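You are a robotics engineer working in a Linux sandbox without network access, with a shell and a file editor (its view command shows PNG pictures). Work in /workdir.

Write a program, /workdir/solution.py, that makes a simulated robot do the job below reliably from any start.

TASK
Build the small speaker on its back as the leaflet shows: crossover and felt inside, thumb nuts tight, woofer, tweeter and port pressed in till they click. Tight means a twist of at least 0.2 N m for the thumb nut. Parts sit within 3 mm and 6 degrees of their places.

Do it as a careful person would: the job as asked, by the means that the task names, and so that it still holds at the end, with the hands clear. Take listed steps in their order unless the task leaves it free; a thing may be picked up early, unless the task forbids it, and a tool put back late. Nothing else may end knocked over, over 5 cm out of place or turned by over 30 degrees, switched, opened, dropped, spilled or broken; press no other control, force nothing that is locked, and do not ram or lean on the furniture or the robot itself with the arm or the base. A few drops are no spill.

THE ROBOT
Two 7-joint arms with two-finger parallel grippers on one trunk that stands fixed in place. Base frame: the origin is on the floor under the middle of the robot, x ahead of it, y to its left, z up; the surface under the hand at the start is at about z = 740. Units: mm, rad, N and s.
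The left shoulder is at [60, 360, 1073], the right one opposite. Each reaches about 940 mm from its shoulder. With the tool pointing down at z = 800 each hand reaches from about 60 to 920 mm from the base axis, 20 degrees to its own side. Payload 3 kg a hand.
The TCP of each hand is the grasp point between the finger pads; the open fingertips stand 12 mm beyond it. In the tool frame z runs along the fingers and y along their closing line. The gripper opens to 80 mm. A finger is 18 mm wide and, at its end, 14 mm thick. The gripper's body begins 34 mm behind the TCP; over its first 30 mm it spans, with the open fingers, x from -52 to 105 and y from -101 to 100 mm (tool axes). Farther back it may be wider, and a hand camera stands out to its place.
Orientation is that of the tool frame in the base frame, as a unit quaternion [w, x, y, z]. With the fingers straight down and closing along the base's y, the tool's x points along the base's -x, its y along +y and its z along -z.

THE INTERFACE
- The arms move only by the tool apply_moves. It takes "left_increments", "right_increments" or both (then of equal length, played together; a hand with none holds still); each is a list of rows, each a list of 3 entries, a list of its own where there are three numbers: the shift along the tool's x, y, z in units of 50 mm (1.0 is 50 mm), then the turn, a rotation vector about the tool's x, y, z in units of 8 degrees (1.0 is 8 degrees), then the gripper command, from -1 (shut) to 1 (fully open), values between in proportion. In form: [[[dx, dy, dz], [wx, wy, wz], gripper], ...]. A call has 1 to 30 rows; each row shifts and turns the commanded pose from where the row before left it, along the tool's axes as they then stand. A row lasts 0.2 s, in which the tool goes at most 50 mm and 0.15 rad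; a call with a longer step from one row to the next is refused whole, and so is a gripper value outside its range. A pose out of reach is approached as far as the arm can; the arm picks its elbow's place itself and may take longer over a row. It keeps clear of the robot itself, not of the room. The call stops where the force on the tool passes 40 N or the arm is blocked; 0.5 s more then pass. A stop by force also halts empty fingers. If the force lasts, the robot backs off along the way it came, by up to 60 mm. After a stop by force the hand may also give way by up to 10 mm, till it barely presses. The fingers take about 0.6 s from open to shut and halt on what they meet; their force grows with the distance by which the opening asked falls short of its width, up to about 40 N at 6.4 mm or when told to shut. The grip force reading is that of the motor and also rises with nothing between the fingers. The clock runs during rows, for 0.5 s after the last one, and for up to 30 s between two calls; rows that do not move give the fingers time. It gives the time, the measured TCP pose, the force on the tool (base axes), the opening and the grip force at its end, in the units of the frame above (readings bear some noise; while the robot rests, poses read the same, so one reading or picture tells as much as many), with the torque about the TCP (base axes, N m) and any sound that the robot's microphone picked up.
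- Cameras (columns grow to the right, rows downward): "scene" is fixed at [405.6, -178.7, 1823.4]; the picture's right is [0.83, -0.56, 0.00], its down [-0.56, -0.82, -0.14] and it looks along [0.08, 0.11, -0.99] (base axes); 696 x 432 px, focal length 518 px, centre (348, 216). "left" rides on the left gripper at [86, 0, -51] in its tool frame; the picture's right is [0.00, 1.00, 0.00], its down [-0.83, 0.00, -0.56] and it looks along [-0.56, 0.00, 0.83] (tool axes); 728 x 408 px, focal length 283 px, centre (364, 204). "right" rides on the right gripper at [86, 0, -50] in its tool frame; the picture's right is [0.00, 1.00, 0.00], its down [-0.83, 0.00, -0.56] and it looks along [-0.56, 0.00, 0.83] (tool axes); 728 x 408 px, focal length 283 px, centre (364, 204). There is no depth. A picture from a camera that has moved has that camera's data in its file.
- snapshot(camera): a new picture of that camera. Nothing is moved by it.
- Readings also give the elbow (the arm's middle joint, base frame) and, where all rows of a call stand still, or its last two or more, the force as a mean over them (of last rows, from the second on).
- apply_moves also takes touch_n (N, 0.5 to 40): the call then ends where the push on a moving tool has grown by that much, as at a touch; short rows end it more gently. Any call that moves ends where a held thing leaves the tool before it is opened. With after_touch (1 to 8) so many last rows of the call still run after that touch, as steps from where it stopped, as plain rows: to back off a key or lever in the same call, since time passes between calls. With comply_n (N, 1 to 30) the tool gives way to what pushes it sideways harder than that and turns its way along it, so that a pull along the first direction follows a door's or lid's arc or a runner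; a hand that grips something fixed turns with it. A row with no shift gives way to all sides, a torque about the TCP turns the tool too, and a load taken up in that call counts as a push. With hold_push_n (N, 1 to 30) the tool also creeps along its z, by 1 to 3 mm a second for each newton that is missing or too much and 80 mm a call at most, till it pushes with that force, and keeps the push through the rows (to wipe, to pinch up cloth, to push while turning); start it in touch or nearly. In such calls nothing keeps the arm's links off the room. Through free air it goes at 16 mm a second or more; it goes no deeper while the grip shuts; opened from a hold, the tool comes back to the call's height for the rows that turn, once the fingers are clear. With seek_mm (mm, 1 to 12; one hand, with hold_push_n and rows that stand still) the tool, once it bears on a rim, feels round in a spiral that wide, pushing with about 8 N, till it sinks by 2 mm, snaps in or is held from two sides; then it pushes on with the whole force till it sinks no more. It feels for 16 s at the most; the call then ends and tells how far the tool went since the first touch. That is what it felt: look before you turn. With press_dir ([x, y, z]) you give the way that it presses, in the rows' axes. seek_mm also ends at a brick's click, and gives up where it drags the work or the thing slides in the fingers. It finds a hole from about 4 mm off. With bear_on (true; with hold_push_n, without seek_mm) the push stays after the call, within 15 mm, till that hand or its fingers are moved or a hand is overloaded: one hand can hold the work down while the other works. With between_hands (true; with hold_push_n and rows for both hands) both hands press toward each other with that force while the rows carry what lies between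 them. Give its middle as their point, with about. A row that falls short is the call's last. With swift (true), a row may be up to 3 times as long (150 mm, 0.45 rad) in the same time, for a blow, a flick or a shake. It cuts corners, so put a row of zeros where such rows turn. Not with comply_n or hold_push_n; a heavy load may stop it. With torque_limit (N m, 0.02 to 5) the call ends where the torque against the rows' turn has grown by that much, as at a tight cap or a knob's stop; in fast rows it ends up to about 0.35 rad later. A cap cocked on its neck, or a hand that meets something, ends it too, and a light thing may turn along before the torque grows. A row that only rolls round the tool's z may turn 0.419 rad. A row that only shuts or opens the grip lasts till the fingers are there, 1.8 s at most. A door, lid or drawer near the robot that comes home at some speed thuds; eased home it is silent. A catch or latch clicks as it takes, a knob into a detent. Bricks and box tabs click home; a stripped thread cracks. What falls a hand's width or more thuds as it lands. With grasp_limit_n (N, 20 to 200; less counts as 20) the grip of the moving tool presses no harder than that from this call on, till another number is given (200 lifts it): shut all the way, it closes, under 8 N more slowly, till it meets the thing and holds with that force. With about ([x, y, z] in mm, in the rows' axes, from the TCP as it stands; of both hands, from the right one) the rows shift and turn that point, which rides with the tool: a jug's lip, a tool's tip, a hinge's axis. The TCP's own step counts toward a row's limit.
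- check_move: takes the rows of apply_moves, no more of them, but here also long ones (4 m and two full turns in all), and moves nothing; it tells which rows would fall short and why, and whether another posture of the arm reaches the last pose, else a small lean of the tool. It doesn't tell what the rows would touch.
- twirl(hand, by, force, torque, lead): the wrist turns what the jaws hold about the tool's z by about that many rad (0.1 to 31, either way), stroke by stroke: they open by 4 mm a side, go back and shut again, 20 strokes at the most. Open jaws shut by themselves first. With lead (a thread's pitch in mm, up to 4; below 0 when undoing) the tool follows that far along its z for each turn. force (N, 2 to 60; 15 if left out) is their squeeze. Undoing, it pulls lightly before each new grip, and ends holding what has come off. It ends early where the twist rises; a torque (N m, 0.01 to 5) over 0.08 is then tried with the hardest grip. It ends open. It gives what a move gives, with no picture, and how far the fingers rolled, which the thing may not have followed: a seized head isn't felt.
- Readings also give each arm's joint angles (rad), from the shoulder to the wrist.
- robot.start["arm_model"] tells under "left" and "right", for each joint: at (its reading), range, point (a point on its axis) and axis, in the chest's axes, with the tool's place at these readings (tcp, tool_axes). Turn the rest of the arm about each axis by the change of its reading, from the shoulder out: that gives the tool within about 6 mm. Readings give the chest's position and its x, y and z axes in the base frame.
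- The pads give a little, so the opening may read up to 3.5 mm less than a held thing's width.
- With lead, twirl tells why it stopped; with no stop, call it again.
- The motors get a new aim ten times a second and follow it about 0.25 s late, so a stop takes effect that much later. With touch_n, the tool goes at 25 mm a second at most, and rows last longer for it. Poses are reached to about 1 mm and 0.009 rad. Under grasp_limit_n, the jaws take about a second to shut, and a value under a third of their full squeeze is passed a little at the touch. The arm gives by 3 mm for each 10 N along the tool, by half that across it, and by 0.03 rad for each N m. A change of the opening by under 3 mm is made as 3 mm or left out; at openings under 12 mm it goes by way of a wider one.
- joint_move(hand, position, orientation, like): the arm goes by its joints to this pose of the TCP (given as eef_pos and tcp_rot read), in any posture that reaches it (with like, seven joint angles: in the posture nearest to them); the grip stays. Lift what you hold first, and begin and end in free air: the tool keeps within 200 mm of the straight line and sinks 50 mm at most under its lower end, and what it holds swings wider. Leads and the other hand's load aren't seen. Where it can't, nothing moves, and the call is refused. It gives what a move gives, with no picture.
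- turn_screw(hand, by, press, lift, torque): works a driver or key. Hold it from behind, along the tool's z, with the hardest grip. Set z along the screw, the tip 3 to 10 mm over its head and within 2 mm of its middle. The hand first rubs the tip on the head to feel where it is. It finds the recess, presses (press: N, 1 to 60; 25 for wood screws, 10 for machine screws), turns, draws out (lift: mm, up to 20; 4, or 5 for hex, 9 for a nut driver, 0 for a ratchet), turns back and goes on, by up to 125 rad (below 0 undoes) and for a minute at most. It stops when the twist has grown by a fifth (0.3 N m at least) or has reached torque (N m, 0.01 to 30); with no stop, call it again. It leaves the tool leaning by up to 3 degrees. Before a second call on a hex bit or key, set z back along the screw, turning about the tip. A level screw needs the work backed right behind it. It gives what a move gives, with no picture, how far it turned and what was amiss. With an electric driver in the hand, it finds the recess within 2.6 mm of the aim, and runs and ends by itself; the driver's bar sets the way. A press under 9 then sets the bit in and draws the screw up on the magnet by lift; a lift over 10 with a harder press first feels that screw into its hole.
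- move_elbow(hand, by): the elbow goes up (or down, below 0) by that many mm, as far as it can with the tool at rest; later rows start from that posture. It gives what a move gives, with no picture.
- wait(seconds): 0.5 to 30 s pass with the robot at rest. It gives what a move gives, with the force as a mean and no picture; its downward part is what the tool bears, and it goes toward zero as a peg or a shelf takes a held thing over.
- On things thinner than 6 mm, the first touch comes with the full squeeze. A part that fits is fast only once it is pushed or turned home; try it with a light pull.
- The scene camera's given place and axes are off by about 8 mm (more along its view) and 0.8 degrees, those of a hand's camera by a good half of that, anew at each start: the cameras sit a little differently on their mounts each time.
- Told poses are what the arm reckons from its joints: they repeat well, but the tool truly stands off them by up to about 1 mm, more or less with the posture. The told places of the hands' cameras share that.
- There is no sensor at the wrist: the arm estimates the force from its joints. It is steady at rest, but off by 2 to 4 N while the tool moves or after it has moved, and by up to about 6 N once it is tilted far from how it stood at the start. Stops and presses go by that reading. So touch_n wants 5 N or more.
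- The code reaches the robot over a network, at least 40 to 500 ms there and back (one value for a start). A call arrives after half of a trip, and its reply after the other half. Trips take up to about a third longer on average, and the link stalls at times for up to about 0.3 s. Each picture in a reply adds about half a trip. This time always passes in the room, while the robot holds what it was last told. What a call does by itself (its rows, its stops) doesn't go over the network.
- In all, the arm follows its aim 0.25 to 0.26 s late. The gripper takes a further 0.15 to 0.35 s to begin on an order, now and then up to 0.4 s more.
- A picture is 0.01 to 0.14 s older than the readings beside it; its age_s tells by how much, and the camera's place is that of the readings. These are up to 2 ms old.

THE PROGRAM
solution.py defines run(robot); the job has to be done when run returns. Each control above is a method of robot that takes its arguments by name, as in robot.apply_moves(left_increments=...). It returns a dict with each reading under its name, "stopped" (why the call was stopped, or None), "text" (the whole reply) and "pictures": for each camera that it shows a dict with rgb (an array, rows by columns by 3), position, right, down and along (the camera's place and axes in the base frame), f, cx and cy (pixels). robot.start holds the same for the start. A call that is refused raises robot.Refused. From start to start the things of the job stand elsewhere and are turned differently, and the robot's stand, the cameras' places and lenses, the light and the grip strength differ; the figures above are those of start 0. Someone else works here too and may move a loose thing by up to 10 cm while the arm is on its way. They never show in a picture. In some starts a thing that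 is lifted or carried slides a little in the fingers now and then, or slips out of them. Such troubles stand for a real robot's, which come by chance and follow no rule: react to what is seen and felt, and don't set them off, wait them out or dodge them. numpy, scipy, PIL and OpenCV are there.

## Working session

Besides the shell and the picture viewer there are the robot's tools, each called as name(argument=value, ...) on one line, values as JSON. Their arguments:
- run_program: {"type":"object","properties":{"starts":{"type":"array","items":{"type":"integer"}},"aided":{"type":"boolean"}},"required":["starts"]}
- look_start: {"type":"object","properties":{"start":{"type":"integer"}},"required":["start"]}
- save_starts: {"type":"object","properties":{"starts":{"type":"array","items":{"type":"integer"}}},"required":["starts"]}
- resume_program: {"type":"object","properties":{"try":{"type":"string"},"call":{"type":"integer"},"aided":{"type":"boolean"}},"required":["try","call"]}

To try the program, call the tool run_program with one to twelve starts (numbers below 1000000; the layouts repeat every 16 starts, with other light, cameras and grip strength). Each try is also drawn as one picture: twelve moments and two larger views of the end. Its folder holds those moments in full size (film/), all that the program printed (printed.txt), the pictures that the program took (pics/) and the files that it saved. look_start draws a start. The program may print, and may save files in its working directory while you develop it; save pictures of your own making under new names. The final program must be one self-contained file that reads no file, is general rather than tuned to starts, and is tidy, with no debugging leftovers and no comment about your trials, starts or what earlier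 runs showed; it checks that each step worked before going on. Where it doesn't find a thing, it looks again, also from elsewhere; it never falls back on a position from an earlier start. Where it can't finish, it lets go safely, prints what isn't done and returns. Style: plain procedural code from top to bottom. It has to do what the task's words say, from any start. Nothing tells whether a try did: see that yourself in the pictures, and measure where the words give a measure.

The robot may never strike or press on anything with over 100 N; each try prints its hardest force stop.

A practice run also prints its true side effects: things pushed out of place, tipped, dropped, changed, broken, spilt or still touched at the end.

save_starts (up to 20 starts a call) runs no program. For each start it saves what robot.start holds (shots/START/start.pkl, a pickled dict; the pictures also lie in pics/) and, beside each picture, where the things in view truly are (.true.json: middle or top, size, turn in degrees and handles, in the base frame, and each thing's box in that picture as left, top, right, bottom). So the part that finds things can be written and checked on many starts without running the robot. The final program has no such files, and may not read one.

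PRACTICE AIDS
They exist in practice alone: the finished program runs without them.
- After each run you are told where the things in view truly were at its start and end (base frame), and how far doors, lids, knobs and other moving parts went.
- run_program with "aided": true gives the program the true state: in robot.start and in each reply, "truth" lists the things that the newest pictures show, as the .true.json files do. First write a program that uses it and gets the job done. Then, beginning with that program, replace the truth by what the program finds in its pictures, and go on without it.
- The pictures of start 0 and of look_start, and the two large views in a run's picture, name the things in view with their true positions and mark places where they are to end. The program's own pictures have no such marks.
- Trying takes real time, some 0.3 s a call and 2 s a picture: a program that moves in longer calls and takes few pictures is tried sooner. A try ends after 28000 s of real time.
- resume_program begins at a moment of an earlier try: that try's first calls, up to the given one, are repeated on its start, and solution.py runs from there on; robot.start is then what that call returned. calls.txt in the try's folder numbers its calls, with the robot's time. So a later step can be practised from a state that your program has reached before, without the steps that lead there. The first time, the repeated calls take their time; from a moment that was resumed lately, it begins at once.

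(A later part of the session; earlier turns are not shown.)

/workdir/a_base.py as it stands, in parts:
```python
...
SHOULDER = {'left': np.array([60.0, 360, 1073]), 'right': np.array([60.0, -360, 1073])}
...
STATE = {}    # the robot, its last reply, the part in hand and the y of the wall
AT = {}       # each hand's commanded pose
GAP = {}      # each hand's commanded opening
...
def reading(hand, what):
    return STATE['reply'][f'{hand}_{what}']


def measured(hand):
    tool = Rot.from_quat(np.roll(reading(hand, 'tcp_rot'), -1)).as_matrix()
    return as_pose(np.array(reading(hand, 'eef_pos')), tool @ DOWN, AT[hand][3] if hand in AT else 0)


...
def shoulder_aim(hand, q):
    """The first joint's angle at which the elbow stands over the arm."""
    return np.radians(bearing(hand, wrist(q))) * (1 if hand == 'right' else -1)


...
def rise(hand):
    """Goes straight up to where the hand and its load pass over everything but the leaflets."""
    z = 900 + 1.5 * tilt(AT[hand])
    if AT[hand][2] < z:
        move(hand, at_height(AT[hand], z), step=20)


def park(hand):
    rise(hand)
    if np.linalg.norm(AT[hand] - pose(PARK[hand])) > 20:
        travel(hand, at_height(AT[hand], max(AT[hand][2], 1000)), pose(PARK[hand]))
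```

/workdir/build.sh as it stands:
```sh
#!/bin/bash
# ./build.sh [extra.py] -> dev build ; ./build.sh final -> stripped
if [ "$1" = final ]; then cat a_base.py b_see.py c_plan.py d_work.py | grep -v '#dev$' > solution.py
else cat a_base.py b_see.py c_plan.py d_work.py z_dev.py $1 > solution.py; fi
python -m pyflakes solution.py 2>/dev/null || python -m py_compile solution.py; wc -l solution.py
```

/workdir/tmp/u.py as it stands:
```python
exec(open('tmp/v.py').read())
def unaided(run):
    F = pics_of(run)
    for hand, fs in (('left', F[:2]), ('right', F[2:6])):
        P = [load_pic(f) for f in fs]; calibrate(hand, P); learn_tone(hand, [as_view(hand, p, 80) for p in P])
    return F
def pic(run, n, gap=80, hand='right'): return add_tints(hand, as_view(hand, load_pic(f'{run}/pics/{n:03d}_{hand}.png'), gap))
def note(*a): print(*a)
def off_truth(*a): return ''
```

run_program(starts=[372,373,374,375,376,377,378,379,380,381,382,383])

```text
start 372: the program ran to its end; ended at 1847 s after 933 calls; force stops 0; side effects: none; picture: runs/059_start372/film.png
truly, at the start (base frame, mm): speaker cabinet middle [643.0, -86.0, 789.0], turned -85.0 degrees; crossover board middle [795.0, -139.0, 754.0], turned -100.0 degrees; felt block middle [718.0, 125.0, 753.0], turned -162.0 degrees; baffle board middle [591.0, -308.0, 766.0], turned -85.0 degrees; woofer middle [435.0, 44.0, 759.0], turned -49.0 degrees; tweeter middle [625.0, 104.0, 752.0], turned -32.0 degrees; port tube middle [698.0, 49.0, 758.0], turned 72.0 degrees; thumb nut middle [542.0, -202.0, 747.0], turned -136.0 degrees; thumb nut middle [787.0, 12.0, 747.0], turned 137.0 degrees; thumb nut middle [409.0, -174.0, 747.0], turned -169.0 degrees; thumb nut middle [459.0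, -37.0, 747.0], turned 14.0 degrees; short glass valve middle [641.0, 305.0, 788.0], turned -90.0 degrees; baffle rest middle [569.0, -310.0, 751.0], turned -85.0 degrees; lamp lens middle [572.0, 234.0, 754.0], turned -90.0 degrees; control knob middle [572.0, 281.0, 754.0], turned -90.0 degrees; control knob middle [572.0, 328.0, 754.0], turned -90.0 degrees
truly, at the end (base frame, mm): speaker cabinet middle [621.0, -88.0, 789.0], turned -88.0 degrees; baffle board middle [615.0, -89.0, 822.0], turned -88.0 degrees; woofer middle [571.0, -90.0, 816.0], turned -77.0 degrees; tweeter middle [673.0, -86.0, 823.0], turned -69.0 degrees; port tube middle [627.0, -88.0, 817.0], turned 43.0 degrees; thumb nut middle [697.0, -39.0, 834.0], turned 176.0 degrees; thumb nut middle [534.0, -139.0, 834.0], turned 135.0 degrees; thumb nut middle [531.0, -45.0, 834.0], turned -133.0 degrees; thumb nut middle [700.0, -133.0, 834.0], turned 44.0 degrees; baffle rest middle [569.0, -310.0, 751.0], turned -85.0 degrees; control knob middle [572.0, 375.0, 754.0], turned -90.0 degrees; control knob middle [572.0, 328.0, 754.0], turned -90.0 degrees; short glass valve middle [641.0, 305.0, 788.0], turned -90.0 degrees; control knob middle [572.0, 281.0, 754.0], turned -90.0 degrees; lamp lens middle [572.0, 234.0, 754.0], turned -90.0 degrees; short glass valve middle [703.0, 365.0, 788.0], turned -90.0 degrees
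crossover: the crossover is not where it was
crossover: the crossover slid in the fingers
crossover: the crossover slid in the fingers
thumb nut 3: a move of the right hand ended early: stopped in row 5 (right hand): the held thing left the tool; the commanded pose is now the measured one
The speaker is built.

start 373: the program ran to its end; ended at 1026 s after 656 calls; force stops 0; side effects: none; picture: runs/059_start373/film.png
truly, at the start (base frame, mm): speaker cabinet middle [679.0, -117.0, 789.0], turned -96.0 degrees; crossover board middle [488.0, 18.0, 754.0], turned -119.0 degrees; felt block middle [710.0, 99.0, 753.0], turned 174.0 degrees; baffle board middle [642.0, -293.0, 766.0], turned -91.0 degrees; woofer middle [597.0, 120.0, 759.0], turned -95.0 degrees; tweeter middle [810.0, 97.0, 752.0], turned 166.0 degrees; port tube middle [449.0, -155.0, 758.0], turned -29.0 degrees; thumb nut middle [562.0, -1.0, 747.0], turned 31.0 degrees; thumb nut middle [780.0, -2.0, 747.0], turned 85.0 degrees; thumb nut middle [378.0, -235.0, 747.0], turned 170.0 degrees; thumb nut middle [509.0, -177.0, 747.0], turned 131.0 degrees; lamp lens middle [572.0, 234.0, 754.0], turned -90.0 degrees; short glass valve middle [641.0, 305.0, 788.0], turned -90.0 degrees; control knob middle [572.0, 281.0, 754.0], turned -90.0 degrees; metal valve middle [703.0, 245.0, 779.0], turned -90.0 degrees; control knob middle [572.0, 328.0, 754.0], turned -90.0 degrees
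truly, at the end (base frame, mm): speaker cabinet middle [682.0, -112.0, 789.0], turned -103.0 degrees; baffle board middle [677.0, -111.0, 822.0], turned -103.0 degrees; woofer middle [634.0, -101.0, 816.0], turned -147.0 degrees; tweeter middle [733.0, -123.0, 823.0], turned 119.0 degrees; port tube middle [688.0, -113.0, 817.0], turned -71.0 degrees; thumb nut middle [605.0, -47.0, 834.0], turned 107.0 degrees; thumb nut middle [585.0, -139.0, 834.0], turned -168.0 degrees; thumb nut middle [767.0, -83.0, 834.0], turned -139.0 degrees; thumb nut middle [747.0, -175.0, 834.0], turned 172.0 degrees; baffle rest middle [621.0, -293.0, 751.0], turned -91.0 degrees; control knob middle [572.0, 375.0, 754.0], turned -90.0 degrees; control knob middle [572.0, 328.0, 754.0], turned -90.0 degrees; short glass valve middle [641.0, 305.0, 788.0], turned -90.0 degrees; control knob middle [572.0, 281.0, 754.0], turned -90.0 degrees; lamp lens middle [572.0, 234.0, 754.0], turned -90.0 degrees; short glass valve middle [703.0, 365.0, 788.0], turned -90.0 degrees
The speaker is built.

start 374: the program ran to its end; ended at 1084 s after 702 calls; force stops 0; side effects: none; picture: runs/059_start374/film.png
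truly, at the start (base frame, mm): speaker cabinet middle [790.0, -118.0, 789.0], turned 86.0 degrees; crossover board middle [528.0, -49.0, 754.0], turned 139.0 degrees; felt block middle [834.0, 54.0, 753.0], turned -97.0 degrees; baffle board middle [805.0, -268.0, 766.0], turned -88.0 degrees; woofer middle [744.0, 23.0, 759.0], turned -22.0 degrees; tweeter middle [700.0, 151.0, 752.0], turned -58.0 degrees; port tube middle [619.0, 144.0, 758.0], turned -52.0 degrees; thumb nut middle [580.0, -245.0, 747.0], turned -152.0 degrees; thumb nut middle [774.0, 138.0, 747.0], turned -167.0 degrees; thumb nut middle [801.0, -409.0, 747.0], turned 164.0 degrees; thumb nut middle [619.0, -4.0, 747.0], turned 92.0 degrees; lamp lens middle [672.0, 234.0, 754.0], turned -90.0 degrees; control knob middle [672.0, 281.0, 754.0], turned -90.0 degrees; control knob middle [672.0, 328.0, 754.0], turned -90.0 degrees; short glass valve middle [741.0, 305.0, 788.0], turned -90.0 degrees; control knob middle [672.0, 375.0, 754.0], turned -90.0 degrees
truly, at the end (base frame, mm): speaker cabinet middle [671.0, -125.0, 789.0], turned 72.0 degrees; baffle board middle [678.0, -126.0, 822.0], turned 72.0 degrees; woofer middle [720.0, -140.0, 816.0], turned -72.0 degrees; tweeter middle [623.0, -108.0, 823.0], turned -81.0 degrees; port tube middle [666.0, -122.0, 817.0], turned -111.0 degrees; thumb nut middle [583.0, -145.0, 834.0], turned -123.0 degrees; thumb nut middle [771.0, -108.0, 834.0], turned -131.0 degrees; thumb nut middle [613.0, -56.0, 834.0], turned -141.0 degrees; thumb nut middle [741.0, -197.0, 834.0], turned 106.0 degrees; baffle rest middle [784.0, -269.0, 751.0], turned -88.0 degrees; control knob middle [672.0, 375.0, 754.0], turned -90.0 degrees; control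 knob middle [672.0, 328.0, 754.0], turned -90.0 degrees; control knob middle [672.0, 281.0, 754.0], turned -90.0 degrees; lamp lens middle [672.0, 234.0, 754.0], turned -90.0 degrees; short glass valve middle [741.0, 305.0, 788.0], turned -90.0 degrees
The speaker is built.

start 375: the program ran to its end; ended at 1566 s after 854 calls; force stops 0; side effects: none; picture: runs/059_start375/film.png
truly, at the start (base frame, mm): speaker cabinet middle [673.0, -61.0, 789.0], turned -82.0 degrees; crossover board middle [437.0, -50.0, 754.0], turned 80.0 degrees; felt block middle [918.0, 185.0, 753.0], turned 72.0 degrees; baffle board middle [596.0, -235.0, 766.0], turned -89.0 degrees; woofer middle [725.0, 80.0, 759.0], turned 51.0 degrees; tweeter middle [519.0, -6.0, 752.0], turned -109.0 degrees; port tube middle [440.0, 116.0, 758.0], turned 91.0 degrees; thumb nut middle [459.0, 68.0, 747.0], turned 108.0 degrees; thumb nut middle [601.0, 105.0, 747.0], turned -140.0 degrees; thumb nut middle [754.0, -308.0, 747.0], turned -116.0 degrees; thumb nut middle [678.0, -415.0, 747.0], turned -22.0 degrees; lamp lens middle [572.0, 234.0, 754.0], turned -90.0 degrees; short glass valve middle [641.0, 305.0, 788.0], turned -90.0 degrees; control knob middle [572.0, 281.0, 754.0], turned -90.0 degrees; baffle rest middle [574.0, -236.0, 751.0], turned -89.0 degrees; control knob middle [572.0, 328.0, 754.0], turned -90.0 degrees
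truly, at the end (base frame, mm): speaker cabinet middle [671.0, -48.0, 789.0], turned -101.0 degrees; baffle board middle [666.0, -46.0, 822.0], turned -101.0 degrees; woofer middle [623.0, -37.0, 816.0], turned 113.0 degrees; tweeter middle [435.0, -21.0, 752.0], turned 35.0 degrees; port tube middle [677.0, -48.0, 817.0], turned 29.0 degrees; thumb nut middle [575.0, -76.0, 834.0], turned 79.0 degrees; thumb nut middle [756.0, -17.0, 834.0], turned -150.0 degrees; thumb nut middle [593.0, 16.0, 834.0], turned -61.0 degrees; thumb nut middle [737.0, -109.0, 834.0], turned 23.0 degrees; baffle rest middle [574.0, -236.0, 751.0], turned -89.0 degrees; control knob middle [572.0, 375.0, 754.0], turned -90.0 degrees; control knob middle [572.0, 328.0, 754.0], turned -90.0 degrees; short glass valve middle [641.0, 305.0, 788.0], turned -90.0 degrees; control knob middle [572.0, 281.0, 754.0], turned -90.0 degrees; lamp lens middle [572.0, 234.0, 754.0], turned -90.0 degrees; short glass valve middle [703.0, 365.0, 788.0], turned -90.0 degrees
tweeter: a move of the right hand ended early: stopped in row 6 (right hand): the held thing left the tool; the commanded pose is now the measured one
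tweeter: the tweeter is not where it was
tweeter: the right hand did not get through: stopped in row 6 (right hand): the held thing left the tool; the commanded pose is now the measured one
tweeter: a move of the right hand ended early: stopped in row 4 (right hand): the held thing left the tool; the commanded pose is now the measured one
tweeter: the right hand did not get through: stopped in row 9 (right hand): the arm was blocked (forearm on something outside); the commanded pose is now the measured one
tweeter: the right hand did not get through: stopped in row 7 (right hand): the arm was blocked (forearm on something outside); the commanded pose is now the measured one
tweeter: the right hand did not get through: stopped in row 8 (right hand): the arm was blocked (forearm on something outside); the commanded pose is now the measured one
tweeter: the right hand did not get through: stopped in row 7 (right hand): the arm was blocked (forearm on something outside); the commanded pose is now the measured one
tweeter: the right hand did not get through: stopped in row 7 (right hand): the arm was blocked (forearm on something outside); the commanded pose is now the measured one
tweeter: the right hand did not get through: stopped in row 7 (right hand): the arm was blocked (forearm on something outside); the commanded pose is now the measured one
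Clearing the hands: the right hand did not get through: stopped in row 8 (right hand): the arm was blocked (forearm on something outside); the commanded pose is now the measured one
Not done: tweeter

start 376: the program ran to its end; ended at 1096 s after 690 calls; force stops 0; side effects: none; picture: runs/059_start376/film.png
truly, at the start (base frame, mm): speaker cabinet middle [700.0, -159.0, 789.0], turned -93.0 degrees; crossover board middle [655.0, 103.0, 754.0], turned -5.0 degrees; felt block middle [783.0, 0.0, 753.0], turned -155.0 degrees; baffle board middle [750.0, -360.0, 766.0], turned -115.0 degrees; woofer middle [481.0, -56.0, 759.0], turned -161.0 degrees; tweeter middle [561.0, 32.0, 752.0], turned -66.0 degrees; port tube middle [772.0, 95.0, 758.0], turned 122.0 degrees; thumb nut middle [544.0, -174.0, 747.0], turned 71.0 degrees; thumb nut middle [674.0, 7.0, 747.0], turned -90.0 degrees; thumb nut middle [572.0, -402.0, 747.0], turned 43.0 degrees; thumb nut middle [587.0, -258.0, 747.0], turned -76.0 degrees; short glass valve middle [691.0, 255.0, 788.0], turned -90.0 degrees; metal valve middle [753.0, 195.0, 779.0], turned -90.0 degrees; transformer module middle [753.0, 255.0, 775.0], turned -90.0 degrees; tall glass valve middle [815.0, 255.0, 802.0], turned -90.0 degrees; lamp lens middle [622.0, 184.0, 754.0], turned -90.0 degrees
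truly, at the end (base frame, mm): speaker cabinet middle [691.0, -157.0, 789.0], turned -99.0 degrees; baffle board middle [686.0, -155.0, 822.0], turned -99.0 degrees; woofer middle [642.0, -149.0, 816.0], turned 156.0 degrees; tweeter middle [743.0, -164.0, 823.0], turned -115.0 degrees; port tube middle [698.0, -157.0, 817.0], turned 94.0 degrees; thumb nut middle [596.0, -190.0, 834.0], turned 109.0 degrees; thumb nut middle [611.0, -97.0, 834.0], turned 42.0 degrees; thumb nut middle [760.0, -215.0, 834.0], turned 111.0 degrees; thumb nut middle [775.0, -122.0, 834.0], turned -51.0 degrees; baffle rest middle [731.0, -351.0, 751.0], turned -115.0 degrees; control knob middle [622.0, 325.0, 754.0], turned -90.0 degrees; control knob middle [622.0, 278.0, 754.0], turned -90.0 degrees; control knob middle [622.0, 231.0, 754.0], turned -90.0 degrees; short glass valve middle [691.0, 255.0, 788.0], turned -90.0 degrees; lamp lens middle [622.0, 184.0, 754.0], turned -90.0 degrees; short glass valve middle [753.0, 315.0, 788.0], turned -90.0 degrees
felt: a move of the left hand ended early: stopped in row 6 (left hand): the held thing left the tool; the commanded pose is now the measured one
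thumb nut 4: the left hand did not get through: stopped in row 5 (left hand): the held thing left the tool; the commanded pose is now the measured one
The speaker is built.

start 377: the program ran to its end; ended at 1527 s after 910 calls; force stops 0; side effects: none; picture: runs/059_start377/film.png
truly, at the start (base frame, mm): speaker cabinet middle [637.0, -109.0, 789.0], turned -88.0 degrees; crossover board middle [473.0, -139.0, 754.0], turned 80.0 degrees; felt block middle [562.0, 50.0, 753.0], turned 156.0 degrees; baffle board middle [687.0, -306.0, 766.0], turned -90.0 degrees; woofer middle [769.0, 56.0, 759.0], turned -74.0 degrees; tweeter middle [823.0, 164.0, 752.0], turned -135.0 degrees; port tube middle [450.0, 47.0, 758.0], turned 4.0 degrees; thumb nut middle [779.0, -119.0, 747.0], turned 152.0 degrees; thumb nut middle [675.0, 49.0, 747.0], turned -10.0 degrees; thumb nut middle [468.0, -286.0, 747.0], turned -61.0 degrees; thumb nut middle [764.0, -207.0, 747.0], turned -31.0 degrees; metal valve middle [703.0, 245.0, 779.0], turned -90.0 degrees; short glass valve middle [641.0, 305.0, 788.0], turned -90.0 degrees; tall glass valve middle [765.0, 305.0, 802.0], turned -90.0 degrees; transformer module middle [765.0, 245.0, 780.0], turned -90.0 degrees; transformer module middle [703.0, 305.0, 775.0], turned -90.0 degrees
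truly, at the end (base frame, mm): speaker cabinet middle [612.0, -117.0, 789.0], turned -97.0 degrees; baffle board middle [607.0, -116.0, 822.0], turned -97.0 degrees; woofer middle [563.0, -111.0, 816.0], turned -116.0 degrees; tweeter middle [664.0, -123.0, 823.0], turned -178.0 degrees; port tube middle [619.0, -118.0, 817.0], turned -43.0 degrees; thumb nut middle [518.0, -153.0, 834.0], turned -138.0 degrees; thumb nut middle [694.0, -80.0, 834.0], turned 172.0 degrees; thumb nut middle [683.0, -174.0, 834.0], turned -9.0 degrees; thumb nut middle [530.0, -59.0, 834.0], turned 22.0 degrees; baffle rest middle [665.0, -306.0, 751.0], turned -90.0 degrees; control knob middle [572.0, 375.0, 754.0], turned -90.0 degrees; control knob middle [572.0, 328.0, 754.0], turned -90.0 degrees; control knob middle [572.0, 281.0, 754.0], turned -90.0 degrees; short glass valve middle [641.0, 305.0, 788.0], turned -90.0 degrees; lamp lens middle [572.0, 234.0, 754.0], turned -90.0 degrees; short glass valve middle [703.0, 365.0, 788.0], turned -90.0 degrees
crossover: the part did not go into its place
felt: a move of the left hand ended early: stopped in row 5 (left hand): the held thing left the tool; the commanded pose is now the measured one
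thumb nut 2: the right hand did not get through: stopped in row 8 (right hand): the held thing left the tool; the commanded pose is now the measured one
thumb nut 3: a move of the right hand ended early: stopped in row 4 (right hand): the held thing left the tool; the commanded pose is now the measured one
thumb nut 4: the nut sits badly in the fingers
The speaker is built.

start 378: the program ran to its end; ended at 1204 s after 648 calls; force stops 0; side effects: none; picture: runs/059_start378/film.png
truly, at the start (base frame, mm): speaker cabinet middle [625.0, -106.0, 789.0], turned -92.0 degrees; crossover board middle [585.0, 150.0, 754.0], turned 95.0 degrees; felt block middle [698.0, 158.0, 753.0], turned -79.0 degrees; baffle board middle [664.0, -316.0, 766.0], turned -80.0 degrees; woofer middle [670.0, 41.0, 759.0], turned 155.0 degrees; tweeter middle [761.0, 77.0, 752.0], turned 81.0 degrees; port tube middle [468.0, 69.0, 758.0], turned 83.0 degrees; thumb nut middle [471.0, -21.0, 747.0], turned 2.0 degrees; thumb nut middle [761.0, 1.0, 747.0], turned 86.0 degrees; thumb nut middle [532.0, -206.0, 747.0], turned -21.0 degrees; thumb nut middle [446.0, -291.0, 747.0], turned -73.0 degrees; short glass valve middle [641.0, 305.0, 788.0], turned -90.0 degrees; metal valve middle [703.0, 245.0, 779.0], turned -90.0 degrees; transformer module middle [703.0, 305.0, 775.0], turned -90.0 degrees; tall glass valve middle [765.0, 305.0, 802.0], turned -90.0 degrees; short glass valve middle [703.0, 365.0, 788.0], turned -90.0 degrees
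truly, at the end (base frame, mm): speaker cabinet middle [622.0, -110.0, 789.0], turned -94.0 degrees; baffle board middle [617.0, -111.0, 822.0], turned -94.0 degrees; woofer middle [573.0, -108.0, 816.0], turned 106.0 degrees; tweeter middle [675.0, -114.0, 823.0], turned 43.0 degrees; port tube middle [629.0, -111.0, 817.0], turned 34.0 degrees; thumb nut middle [537.0, -58.0, 834.0], turned 134.0 degrees; thumb nut middle [702.0, -68.0, 834.0], turned 145.0 degrees; thumb nut middle [531.0, -152.0, 834.0], turned -25.0 degrees; thumb nut middle [696.0, -162.0, 834.0], turned -15.0 degrees; baffle rest middle [643.0, -320.0, 751.0], turned -80.0 degrees; control knob middle [572.0, 375.0, 754.0], turned -90.0 degrees; control knob middle [572.0, 328.0, 754.0], turned -90.0 degrees; short glass valve middle [641.0, 305.0, 788.0], turned -90.0 degrees; control knob middle [572.0, 281.0, 754.0], turned -90.0 degrees; lamp lens middle [572.0, 234.0, 754.0], turned -90.0 degrees; short glass valve middle [703.0, 365.0, 788.0], turned -90.0 degrees
The speaker is built.

start 379: the program ran to its end; ended at 1121 s after 628 calls; force stops 0; side effects: none; picture: runs/059_start379/film.png
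truly, at the start (base frame, mm): speaker cabinet middle [678.0, -108.0, 789.0], turned -81.0 degrees; crossover board middle [403.0, -85.0, 754.0], turned 166.0 degrees; felt block middle [770.0, 89.0, 753.0], turned -96.0 degrees; baffle board middle [705.0, -292.0, 766.0], turned -87.0 degrees; woofer middle [672.0, 62.0, 759.0], turned 23.0 degrees; tweeter middle [584.0, 88.0, 752.0], turned -22.0 degrees; port tube middle [485.0, -97.0, 758.0], turned -165.0 degrees; thumb nut middle [693.0, 138.0, 747.0], turned -69.0 degrees; thumb nut middle [523.0, 72.0, 747.0], turned -106.0 degrees; thumb nut middle [481.0, -41.0, 747.0], turned -146.0 degrees; thumb nut middle [554.0, -289.0, 747.0], turned -41.0 degrees; short glass valve middle [641.0, 305.0, 788.0], turned -90.0 degrees; metal valve middle [703.0, 245.0, 779.0], turned -90.0 degrees; transformer module middle [703.0, 305.0, 775.0], turned -90.0 degrees; tall glass valve middle [765.0, 305.0, 802.0], turned -90.0 degrees; short glass valve middle [703.0, 365.0, 788.0], turned -90.0 degrees
truly, at the end (base frame, mm): speaker cabinet middle [674.0, -107.0, 789.0], turned -83.0 degrees; baffle board middle [668.0, -107.0, 822.0], turned -83.0 degrees; woofer middle [624.0, -112.0, 816.0], turned -9.0 degrees; tweeter middle [725.0, -99.0, 823.0], turned -55.0 degrees; port tube middle [680.0, -105.0, 817.0], turned 173.0 degrees; thumb nut middle [592.0, -165.0, 834.0], turned -137.0 degrees; thumb nut middle [580.0, -72.0, 834.0], turned -90.0 degrees; thumb nut middle [745.0, -50.0, 834.0], turned 176.0 degrees; thumb nut middle [757.0, -143.0, 834.0], turned 26.0 degrees; baffle rest middle [683.0, -293.0, 751.0], turned -87.0 degrees; control knob middle [572.0, 375.0, 754.0], turned -90.0 degrees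; control knob middle [572.0, 328.0, 754.0], turned -90.0 degrees; short glass valve middle [641.0, 305.0, 788.0], turned -90.0 degrees; control knob middle [572.0, 281.0, 754.0], turned -90.0 degrees; lamp lens middle [572.0, 234.0, 754.0], turned -90.0 degrees; short glass valve middle [703.0, 365.0, 788.0], turned -90.0 degrees
The speaker is built.

start 380: the program ran to its end; ended at 2208 s after 1091 calls; force stops 0; side effects: none; picture: runs/059_start380/film.png
truly, at the start (base frame, mm): speaker cabinet middle [665.0, -125.0, 789.0], turned -90.0 degrees; crossover board middle [426.0, 12.0, 754.0], turned -139.0 degrees; felt block middle [568.0, 28.0, 753.0], turned -84.0 degrees; baffle board middle [699.0, -303.0, 766.0], turned -103.0 degrees; woofer middle [688.0, 95.0, 759.0], turned -50.0 degrees; tweeter middle [913.0, 115.0, 752.0], turned -144.0 degrees; port tube middle [772.0, 22.0, 758.0], turned 25.0 degrees; thumb nut middle [578.0, -308.0, 747.0], turned 80.0 degrees; thumb nut middle [496.0, -158.0, 747.0], turned 160.0 degrees; thumb nut middle [533.0, -308.0, 747.0], turned -164.0 degrees; thumb nut middle [469.0, -248.0, 747.0], turned 178.0 degrees; metal valve middle [703.0, 195.0, 779.0], turned -90.0 degrees; short glass valve middle [641.0, 255.0, 788.0], turned -90.0 degrees; tall glass valve middle [765.0, 255.0, 802.0], turned -90.0 degrees; transformer module middle [765.0, 195.0, 780.0], turned -90.0 degrees; transformer module middle [703.0, 255.0, 775.0], turned -90.0 degrees
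truly, at the end (base frame, mm): speaker cabinet middle [664.0, -121.0, 789.0], turned -94.0 degrees; felt block middle [614.0, -116.0, 765.0], turned -95.0 degrees; baffle board middle [657.0, -120.0, 822.0], turned -94.0 degrees; woofer middle [649.0, 27.0, 764.0], turned -89.0 degrees; tweeter middle [913.0, 115.0, 752.0], turned -144.0 degrees; port tube middle [669.0, -121.0, 817.0], turned -68.0 degrees; thumb nut middle [579.0, -67.0, 834.0], turned 135.0 degrees; thumb nut middle [572.0, -161.0, 834.0], turned 180.0 degrees; thumb nut middle [744.0, -80.0, 834.0], turned -91.0 degrees; thumb nut middle [737.0, -174.0, 834.0], turned -138.0 degrees; baffle rest middle [678.0, -298.0, 751.0], turned -103.0 degrees; control knob middle [572.0, 325.0, 754.0], turned -90.0 degrees; control knob middle [572.0, 278.0, 754.0], turned -90.0 degrees; short glass valve middle [641.0, 255.0, 788.0], turned -90.0 degrees; control knob middle [572.0, 231.0, 754.0], turned -90.0 degrees; short glass valve middle [703.0, 315.0, 788.0], turned -90.0 degrees
thumb nut 1: a move of the right hand ended early: stopped in row 4 (right hand): the held thing left the tool; the commanded pose is now the measured one
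woofer: the right hand did not get through: stopped in row 10 (right hand): the held thing left the tool; the commanded pose is now the measured one
woofer: the woofer could not be made out
woofer: the woofer could not be made out
woofer: the woofer could not be made out
woofer: the woofer could not be made out
woofer: the woofer could not be made out
woofer: the woofer could not be made out
woofer: the woofer could not be made out
woofer: the woofer could not be made out
woofer: the woofer could not be made out
Not done: woofer, tweeter

start 381: the program ran to its end; ended at 1414 s after 820 calls; force stops 0; side effects: none; picture: runs/059_start381/film.png
truly, at the start (base frame, mm): speaker cabinet middle [656.0, -84.0, 789.0], turned -97.0 degrees; crossover board middle [634.0, 120.0, 754.0], turned 161.0 degrees; felt block middle [763.0, 45.0, 753.0], turned -101.0 degrees; baffle board middle [631.0, -267.0, 766.0], turned -103.0 degrees; woofer middle [411.0, 86.0, 759.0], turned -173.0 degrees; tweeter middle [871.0, 176.0, 752.0], turned 90.0 degrees; port tube middle [524.0, 56.0, 758.0], turned -106.0 degrees; thumb nut middle [416.0, -83.0, 747.0], turned -171.0 degrees; thumb nut middle [472.0, -75.0, 747.0], turned 45.0 degrees; thumb nut middle [807.0, -70.0, 747.0], turned 86.0 degrees; thumb nut middle [430.0, -163.0, 747.0], turned 3.0 degrees; short glass valve middle [641.0, 305.0, 788.0], turned -90.0 degrees; metal valve middle [703.0, 245.0, 779.0], turned -90.0 degrees; lamp lens middle [572.0, 234.0, 754.0], turned -90.0 degrees; baffle rest middle [610.0, -263.0, 751.0], turned -103.0 degrees; transformer module middle [703.0, 305.0, 775.0], turned -90.0 degrees
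truly, at the end (base frame, mm): speaker cabinet middle [599.0, -84.0, 789.0], turned -105.0 degrees; baffle board middle [593.0, -83.0, 822.0], turned -105.0 degrees; woofer middle [550.0, -71.0, 816.0], turned 122.0 degrees; tweeter middle [649.0, -98.0, 823.0], turned 24.0 degrees; port tube middle [604.0, -86.0, 817.0], turned -76.0 degrees; thumb nut middle [686.0, -59.0, 834.0], turned -140.0 degrees; thumb nut middle [526.0, -16.0, 834.0], turned 86.0 degrees; thumb nut middle [501.0, -107.0, 834.0], turned -155.0 degrees; thumb nut middle [661.0, -150.0, 834.0], turned 37.0 degrees; baffle rest middle [610.0, -263.0, 751.0], turned -103.0 degrees; control knob middle [572.0, 375.0, 754.0], turned -90.0 degrees; control knob middle [572.0, 328.0, 754.0], turned -90.0 degrees; short glass valve middle [641.0, 305.0, 788.0], turned -90.0 degrees; control knob middle [572.0, 281.0, 754.0], turned -90.0 degrees; lamp lens middle [572.0, 234.0, 754.0], turned -90.0 degrees; short glass valve middle [703.0, 365.0, 788.0], turned -90.0 degrees
thumb nut 2: the nut sits badly in the fingers
thumb nut 4: the nut is not where it was
The speaker is built.

start 382: the program ran to its end; ended at 920 s after 599 calls; force stops 0; side effects: none; picture: runs/059_start382/film.png
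truly, at the start (base frame, mm): speaker cabinet middle [668.0, -210.0, 789.0], turned -90.0 degrees; crossover board middle [655.0, -67.0, 754.0], turned -95.0 degrees; felt block middle [757.0, -62.0, 753.0], turned -71.0 degrees; baffle board middle [690.0, -405.0, 766.0], turned -80.0 degrees; woofer middle [628.0, 40.0, 759.0], turned 59.0 degrees; tweeter middle [718.0, 29.0, 752.0], turned 140.0 degrees; port tube middle [428.0, -44.0, 758.0], turned 75.0 degrees; thumb nut middle [503.0, -285.0, 747.0], turned 118.0 degrees; thumb nut middle [481.0, -64.0, 747.0], turned 119.0 degrees; thumb nut middle [448.0, -419.0, 747.0], turned 108.0 degrees; thumb nut middle [438.0, -202.0, 747.0], turned 89.0 degrees; lamp lens middle [572.0, 134.0, 754.0], turned -90.0 degrees; baffle rest middle [669.0, -409.0, 751.0], turned -80.0 degrees; control knob middle [572.0, 181.0, 754.0], turned -90.0 degrees; short glass valve middle [641.0, 205.0, 788.0], turned -90.0 degrees; control knob middle [572.0, 228.0, 754.0], turned -90.0 degrees
truly, at the end (base frame, mm): speaker cabinet middle [665.0, -211.0, 789.0], turned -92.0 degrees; crossover board middle [706.0, -212.0, 770.0], turned -92.0 degrees; felt block middle [616.0, -208.0, 765.0], turned -92.0 degrees; baffle board middle [660.0, -210.0, 822.0], turned -93.0 degrees; woofer middle [616.0, -208.0, 816.0], turned 21.0 degrees; tweeter middle [718.0, -213.0, 823.0], turned 98.0 degrees; port tube middle [672.0, -210.0, 817.0], turned 33.0 degrees; thumb nut middle [574.0, -254.0, 834.0], turned -162.0 degrees; thumb nut middle [744.0, -167.0, 834.0], turned 161.0 degrees; thumb nut middle [740.0, -261.0, 834.0], turned 179.0 degrees; thumb nut middle [578.0, -160.0, 834.0], turned 136.0 degrees; baffle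 rest middle [669.0, -409.0, 751.0], turned -80.0 degrees; control knob middle [572.0, 275.0, 754.0], turned -90.0 degrees; control knob middle [572.0, 228.0, 754.0], turned -90.0 degrees; short glass valve middle [641.0, 205.0, 788.0], turned -90.0 degrees; preamp chassis middle [650.0, 505.0, 792.0], turned -90.0 degrees
The speaker is built.

start 383: the program ran to its end; ended at 1585 s after 894 calls; force stops 0; side effects: none; picture: runs/059_start383/film.png
truly, at the start (base frame, mm): speaker cabinet middle [740.0, -143.0, 789.0], turned -98.0 degrees; crossover board middle [533.0, -210.0, 754.0], turned -124.0 degrees; felt block middle [825.0, -5.0, 753.0], turned -81.0 degrees; baffle board middle [693.0, -318.0, 766.0], turned -87.0 degrees; woofer middle [501.0, 19.0, 759.0], turned 66.0 degrees; tweeter middle [741.0, -10.0, 752.0], turned 73.0 degrees; port tube middle [781.0, 99.0, 758.0], turned -73.0 degrees; thumb nut middle [550.0, -102.0, 747.0], turned 89.0 degrees; thumb nut middle [656.0, 66.0, 747.0], turned 50.0 degrees; thumb nut middle [518.0, -343.0, 747.0], turned 22.0 degrees; thumb nut middle [693.0, -444.0, 747.0], turned 131.0 degrees; lamp lens middle [622.0, 184.0, 754.0], turned -90.0 degrees; control knob middle [622.0, 231.0, 754.0], turned -90.0 degrees; short glass valve middle [691.0, 255.0, 788.0], turned -90.0 degrees; baffle rest middle [672.0, -319.0, 751.0], turned -87.0 degrees; control knob middle [622.0, 278.0, 754.0], turned -90.0 degrees
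truly, at the end (base frame, mm): speaker cabinet middle [714.0, -132.0, 789.0], turned -127.0 degrees; baffle board middle [709.0, -127.0, 822.0], turned -127.0 degrees; woofer middle [674.0, -100.0, 816.0], turned -11.0 degrees; tweeter middle [755.0, -162.0, 823.0], turned 93.0 degrees; port tube middle [719.0, -134.0, 817.0], turned -144.0 degrees; thumb nut middle [615.0, -115.0, 834.0], turned 113.0 degrees; thumb nut middle [747.0, -216.0, 834.0], turned 60.0 degrees; thumb nut middle [804.0, -141.0, 834.0], turned 71.0 degrees; thumb nut middle [672.0, -41.0, 834.0], turned 180.0 degrees; baffle rest middle [672.0, -319.0, 751.0], turned -87.0 degrees; control knob middle [622.0, 325.0, 754.0], turned -90.0 degrees; control knob middle [622.0, 278.0, 754.0], turned -90.0 degrees; control knob middle [622.0, 231.0, 754.0], turned -90.0 degrees; short glass valve middle [691.0, 255.0, 788.0], turned -90.0 degrees; lamp lens middle [622.0, 184.0, 754.0], turned -90.0 degrees; short glass valve middle [753.0, 315.0, 788.0], turned -90.0 degrees
crossover: the crossover slid in the fingers
felt: a move of the left hand ended early: stopped in row 5 (left hand): the held thing left the tool; the commanded pose is now the measured one
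tweeter: a move of the right hand ended early: stopped in row 4 (right hand): the held thing left the tool; the commanded pose is now the measured one
tweeter: the tweeter slipped out
tweeter: a move of the left hand ended early: stopped in row 9 (left hand): the held thing left the tool; the commanded pose is now the measured one
The speaker is built.
```

View /workdir/runs/059_start375/film.png

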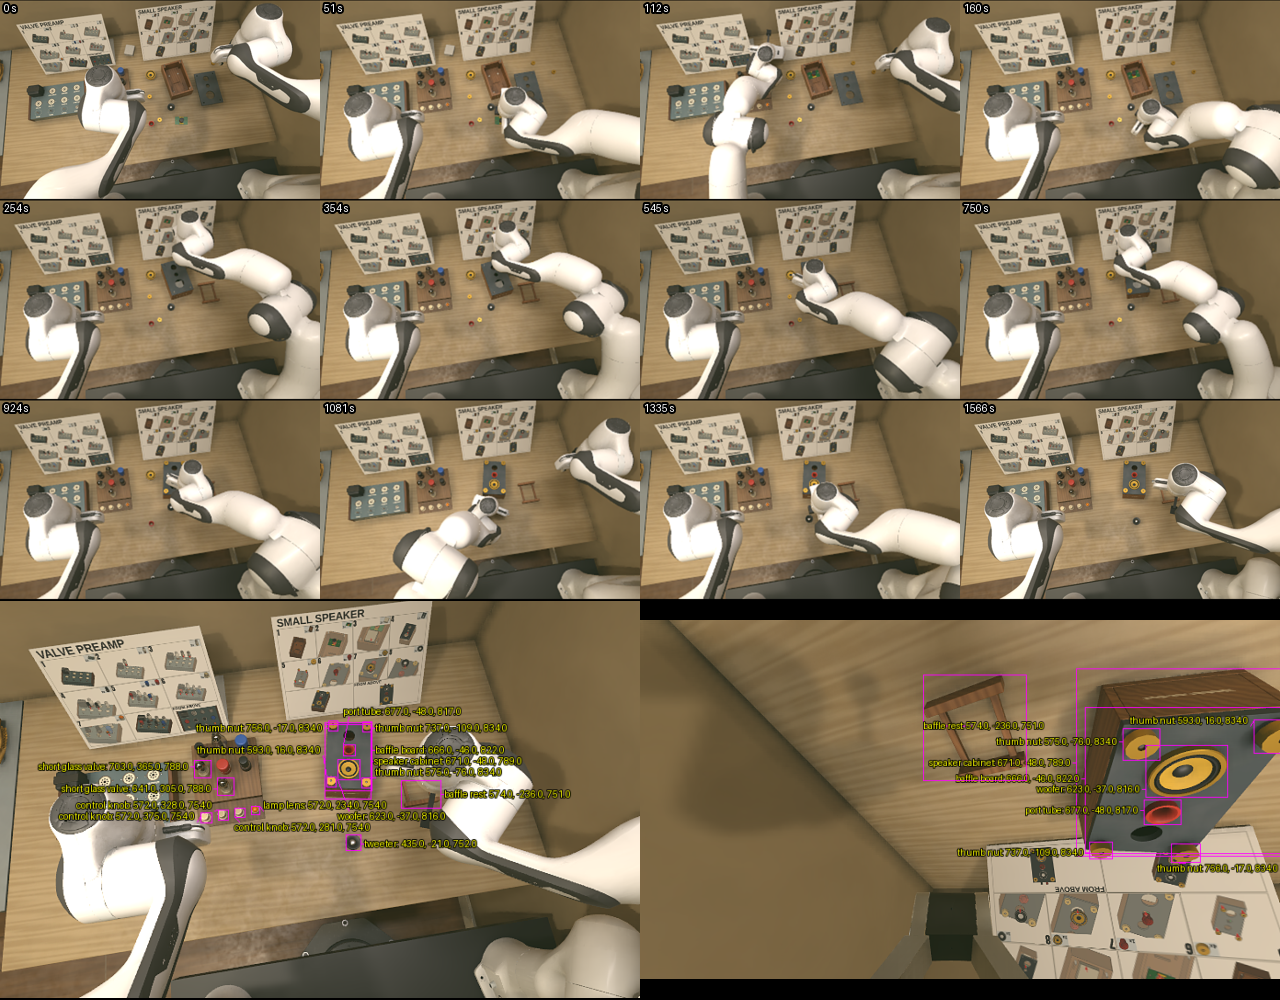

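```bash
cd /workdir; tail -75 runs/059_start375/calls.txt | cut -c1-220; ls runs/059_start375; cat tmp/g4.py
```

```text
780 1369.0 s apply_moves
781 1371.6 s apply_moves
782 1372.9 s apply_moves
783 1373.8 s apply_moves
784 1377.4 s apply_moves
785 1378.8 s joint_move
786 1379.9 s apply_moves
787 1382.8 s apply_moves
788 1384.1 s joint_move
789 1384.4 s snapshot
790 1386.8 s apply_moves
791 1387.1 s snapshot
792 1391.0 s apply_moves
793 1392.9 s joint_move
794 1394.4 s apply_moves
795 1395.7 s apply_moves
796 1396.0 s snapshot
797 1398.2 s apply_moves
798 1399.7 s joint_move
799 1399.9 s snapshot
800 1402.2 s apply_moves
801 1402.5 s snapshot
802 1404.7 s apply_moves
803 1405.0 s snapshot
804 1412.5 s apply_moves
805 1412.7 s snapshot
806 1417.4 s apply_moves
807 1418.9 s joint_move
808 1419.1 s snapshot
809 1422.0 s apply_moves
810 1422.3 s snapshot
811 1425.2 s apply_moves
812 1425.5 s snapshot
813 1442.8 s apply_moves
814 1448.0 s apply_moves
815 1454.7 s apply_moves
816 1456.7 s apply_moves
817 1458.2 s apply_moves
818 1460.8 s apply_moves
819 1466.0 s apply_moves
820 1472.7 s apply_moves
821 1475.6 s apply_moves
822 1476.8 s apply_moves
823 1478.2 s apply_moves
824 1481.1 s apply_moves
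825 1484.7 s apply_moves
826 1486.2 s joint_move
827 1491.2 s apply_moves
828 1492.6 s joint_move
829 1492.8 s snapshot
830 1496.6 s apply_moves
831 1496.8 s snapshot
832 1500.6 s apply_moves
833 1500.8 s snapshot
834 1517.9 s apply_moves
835 1524.6 s apply_moves
836 1526.7 s apply_moves
837 1528.8 s apply_moves
838 1530.1 s apply_moves
839 1531.5 s apply_moves
840 1533.6 s apply_moves
841 1536.9 s apply_moves
842 1538.9 s apply_moves
843 1541.8 s apply_moves
844 1543.5 s apply_moves
845 1546.5 s apply_moves
846 1548.0 s apply_moves
847 1550.8 s apply_moves
848 1552.6 s apply_moves
849 1555.5 s apply_moves
850 1557.1 s apply_moves
851 1559.9 s apply_moves
852 1561.7 s apply_moves
853 1564.8 s apply_moves
854 1566.3 s apply_moves
calls.txt
film
film.png
pics
printed.txt
solution.py
exec(open('tmp/u.py').read())
R = 'runs/054_start%s' % sys.argv[1]; F = pics_of(R)
rows = []
for f in F:
    p = json.load(open(f.replace('.png', '.json'))); hand = f.split('_')[-1][:-4]
    told = Rot.from_matrix(np.array([p['right'], p['down'], p['along']]).T).as_matrix(); tool = told @ CAM_AXES.T
    tcp = np.array(p['position']) - tool @ CAM_AT[hand]
    q = as_pose(tcp, tool @ DOWN, 0)
    rows.append((int(os.path.basename(f).split('_')[0]), hand[0], q))
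last = None
for n, h, q in rows[int(sys.argv[2]):]:
    if last is not None and np.linalg.norm(q[:3] - last[:3]) < 2: print('.', end=''); last = q; continue
    print('\n%d %s %s' % (n, h, np.round(q[:4]).astype(int)), end=''); last = q
```

```bash
cd /workdir && cat > e14.py <<'E'

def run(robot):
    STATE.update(robot=robot, reply=robot.start, held=None, clicked=False, wall=-550.)
    for hand in SHOULDER:
        AT[hand], GAP[hand] = measured(hand), 62
    def show(t): print(t, measured('right'), 'elbow', reading('right', 'elbow'), 'joints', reading('right', 'joint angles'), 'aim %.2f' % shoulder_aim('right', AT['right']), STATE['reply']['stopped'])
    show('start')
    rise('right'); show('risen')
    try:
        park('right'); show('parked')
    except RuntimeError as e:
        print(e); show('blocked')
E
./build.sh e14.py
```

```text
1725 solution.py
```

resume_program(try="059_start375", call=837, aided=true)

```text
start 375: the program ran to its end; ended at 1537 s after 3 calls; force stops 0; side effects: none; picture: runs/060_start375/film.png
truly, at the start (base frame, mm): speaker cabinet middle [673.0, -61.0, 789.0], turned -82.0 degrees; crossover board middle [437.0, -50.0, 754.0], turned 80.0 degrees; felt block middle [918.0, 185.0, 753.0], turned 72.0 degrees; baffle board middle [596.0, -235.0, 766.0], turned -89.0 degrees; woofer middle [725.0, 80.0, 759.0], turned 51.0 degrees; tweeter middle [519.0, -6.0, 752.0], turned -109.0 degrees; port tube middle [440.0, 116.0, 758.0], turned 91.0 degrees; thumb nut middle [459.0, 68.0, 747.0], turned 108.0 degrees; thumb nut middle [601.0, 105.0, 747.0], turned -140.0 degrees; thumb nut middle [754.0, -308.0, 747.0], turned -116.0 degrees; thumb nut middle [678.0, -415.0, 747.0], turned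 -22.0 degrees; lamp lens middle [572.0, 234.0, 754.0], turned -90.0 degrees; short glass valve middle [641.0, 305.0, 788.0], turned -90.0 degrees; control knob middle [572.0, 281.0, 754.0], turned -90.0 degrees; baffle rest middle [574.0, -236.0, 751.0], turned -89.0 degrees; control knob middle [572.0, 328.0, 754.0], turned -90.0 degrees
truly, at the end (base frame, mm): speaker cabinet middle [671.0, -48.0, 789.0], turned -101.0 degrees; crossover board middle [711.0, -55.0, 770.0], turned 79.0 degrees; felt block middle [623.0, -39.0, 765.0], turned 78.0 degrees; baffle board middle [666.0, -46.0, 822.0], turned -101.0 degrees; woofer middle [623.0, -37.0, 816.0], turned 113.0 degrees; tweeter middle [433.0, -9.0, 758.0], turned 38.0 degrees; port tube middle [677.0, -48.0, 817.0], turned 29.0 degrees; thumb nut middle [575.0, -76.0, 834.0], turned 79.0 degrees; thumb nut middle [756.0, -17.0, 834.0], turned -150.0 degrees; thumb nut middle [593.0, 16.0, 834.0], turned -61.0 degrees; thumb nut middle [737.0, -109.0, 834.0], turned 23.0 degrees; control knob middle [572.0, 375.0, 754.0], turned -90.0 degrees; control knob middle [572.0, 328.0, 754.0], turned -90.0 degrees; short glass valve middle [641.0, 305.0, 788.0], turned -90.0 degrees; control knob middle [572.0, 281.0, 754.0], turned -90.0 degrees; baffle rest middle [574.0, -236.0, 751.0], turned -89.0 degrees
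start [426.9  -4.7 765.  -43.   16.9 -26.8] elbow [135.1, -120.2, 1281.1] joints [1.433, 0.651, -0.527, 2.18, -0.333, 0.635, 2.009] aim 0.97 None
risen [427.3  -4.  947.6 -43.   16.9 -26.8] elbow [94.9, -217.0, 1364.9] joints [1.773, 0.262, -0.876, 2.208, -0.384, 0.99, 1.894] aim 0.97 None
the right hand did not get through: stopped in row 9 (right hand): the arm was blocked (forearm on something outside); the commanded pose is now the measured one
blocked [ 441.6  -42.2 1004.3  -38.7   15.1  -23.7] elbow [114.9, -294.1, 1388.0] joints [1.669, 0.014, -0.827, 2.246, -0.525, 1.091, 1.812] aim 0.89 None
```

```bash
cd /workdir && sed -i "s#runs/054_start%s#runs/059_start%s#" tmp/g4.py && python tmp/g4.py 380 0 | tail -135 | head -50; cat runs/06*375*/trace.txt | cut -c1-260
```

```text
751 r [ 560 -240 1040   90]
753 r [ 759 -200 1039   80]
756 r [ 701 -330 1040  -90]
758 r [ 631 -117  959   -5]
760 r [584 -42 927 -37]
763 r [577 -75 928  13]
765 r [ 598 -102  928   63]
771 l [ 400  130 1040    0]
773 l [ 720  130 1040    0]
778 r [ 470 -330 1041    0]
781 r [ 449  -59 1040    0]
783 r [ 720  -60 1040    0]
785 r [ 720 -320 1040    0]
790 l [ 330  150 1040    0]
792 l [ 619   89 1040  -90]
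798 r [ 420 -199 1040    0]
800 r [ 560 -239 1040   90]
802 r [ 759 -200 1040   80]
805 r [ 700 -330 1040  -90]
808 r [ 632 -117  960   -4]
810 r [579 -50 927 -22]
813 r [581 -85 928  28]
815 r [ 607 -105  928   78]
820 l [ 400  130 1041    0]
822 l [ 720  130 1040    0]
827 r [ 470 -330 1040    0]
830 r [ 450  -60 1041    0]
832 r [ 720  -59 1040    0]
834 r [ 719 -319 1041    0]
839 l [ 330  149 1041    0]
841 l [ 619   89 1041  -90]
848 r [ 419 -200 1040    0]
850 r [ 559 -240 1040   90]
852 r [ 759 -200 1040   80]
855 r [ 700 -330 1040  -90]
857 r [ 631 -117  959   -4]
859 r [577 -61 928  -7]
862 r [586 -93 929  43]
864 r [ 617 -105  928   93]
869 l [ 400  130 1040    0]
871 l [ 720  129 1040    0]
877 r [ 470 -330 1040    0]
880 r [ 449  -59 1040    0]
882 r [ 719  -60 1040    0]
884 r [ 719 -319 1040    0]
889 l [ 329  150 1040    0]
891 l [ 620   90 1040  -90]
896 r [ 419 -200 1040    0]
898 r [ 559 -239 1040   90]
900 r [ 759 -200 1040   80]
1531.5 right 10 {} [427.3  -4.  947.6 -43.   16.9 -26.8] F [0.6, 0.0, 1.2] T [0.08, 0.02, -0.33] w 61.7 0.0 elb [94.9, -217.0, 1364.9] [1.773, 0.262, -0.876, 2.208, -0.384, 0.99, 1.894] None []
1534.8 right 12 {} [ 501.6 -194.5 1016.4  -20.1    8.3  -13.3] F [-0.6, 0.7, -1.2] T [-0.07, -0.21, -0.02] w 61.7 0.0 elb [132.0, -435.0, 1383.0] [1.564, -0.358, -1.082, 2.395, -0.702, 1.03, 1.265] stopped in row 9 (right hand): the arm was blocked (forearm on
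1537.3 right 5 {} [ 441.6  -42.2 1004.3  -38.7   15.1  -23.7] F [-0.9, 0.6, 1.0] T [-0.06, -0.19, -0.06] w 61.7 0.1 elb [114.9, -294.1, 1388.0] [1.669, 0.014, -0.827, 2.246, -0.525, 1.091, 1.812] None ['hardest press of base, trunk or arm so far: 38 N', 'stops
```

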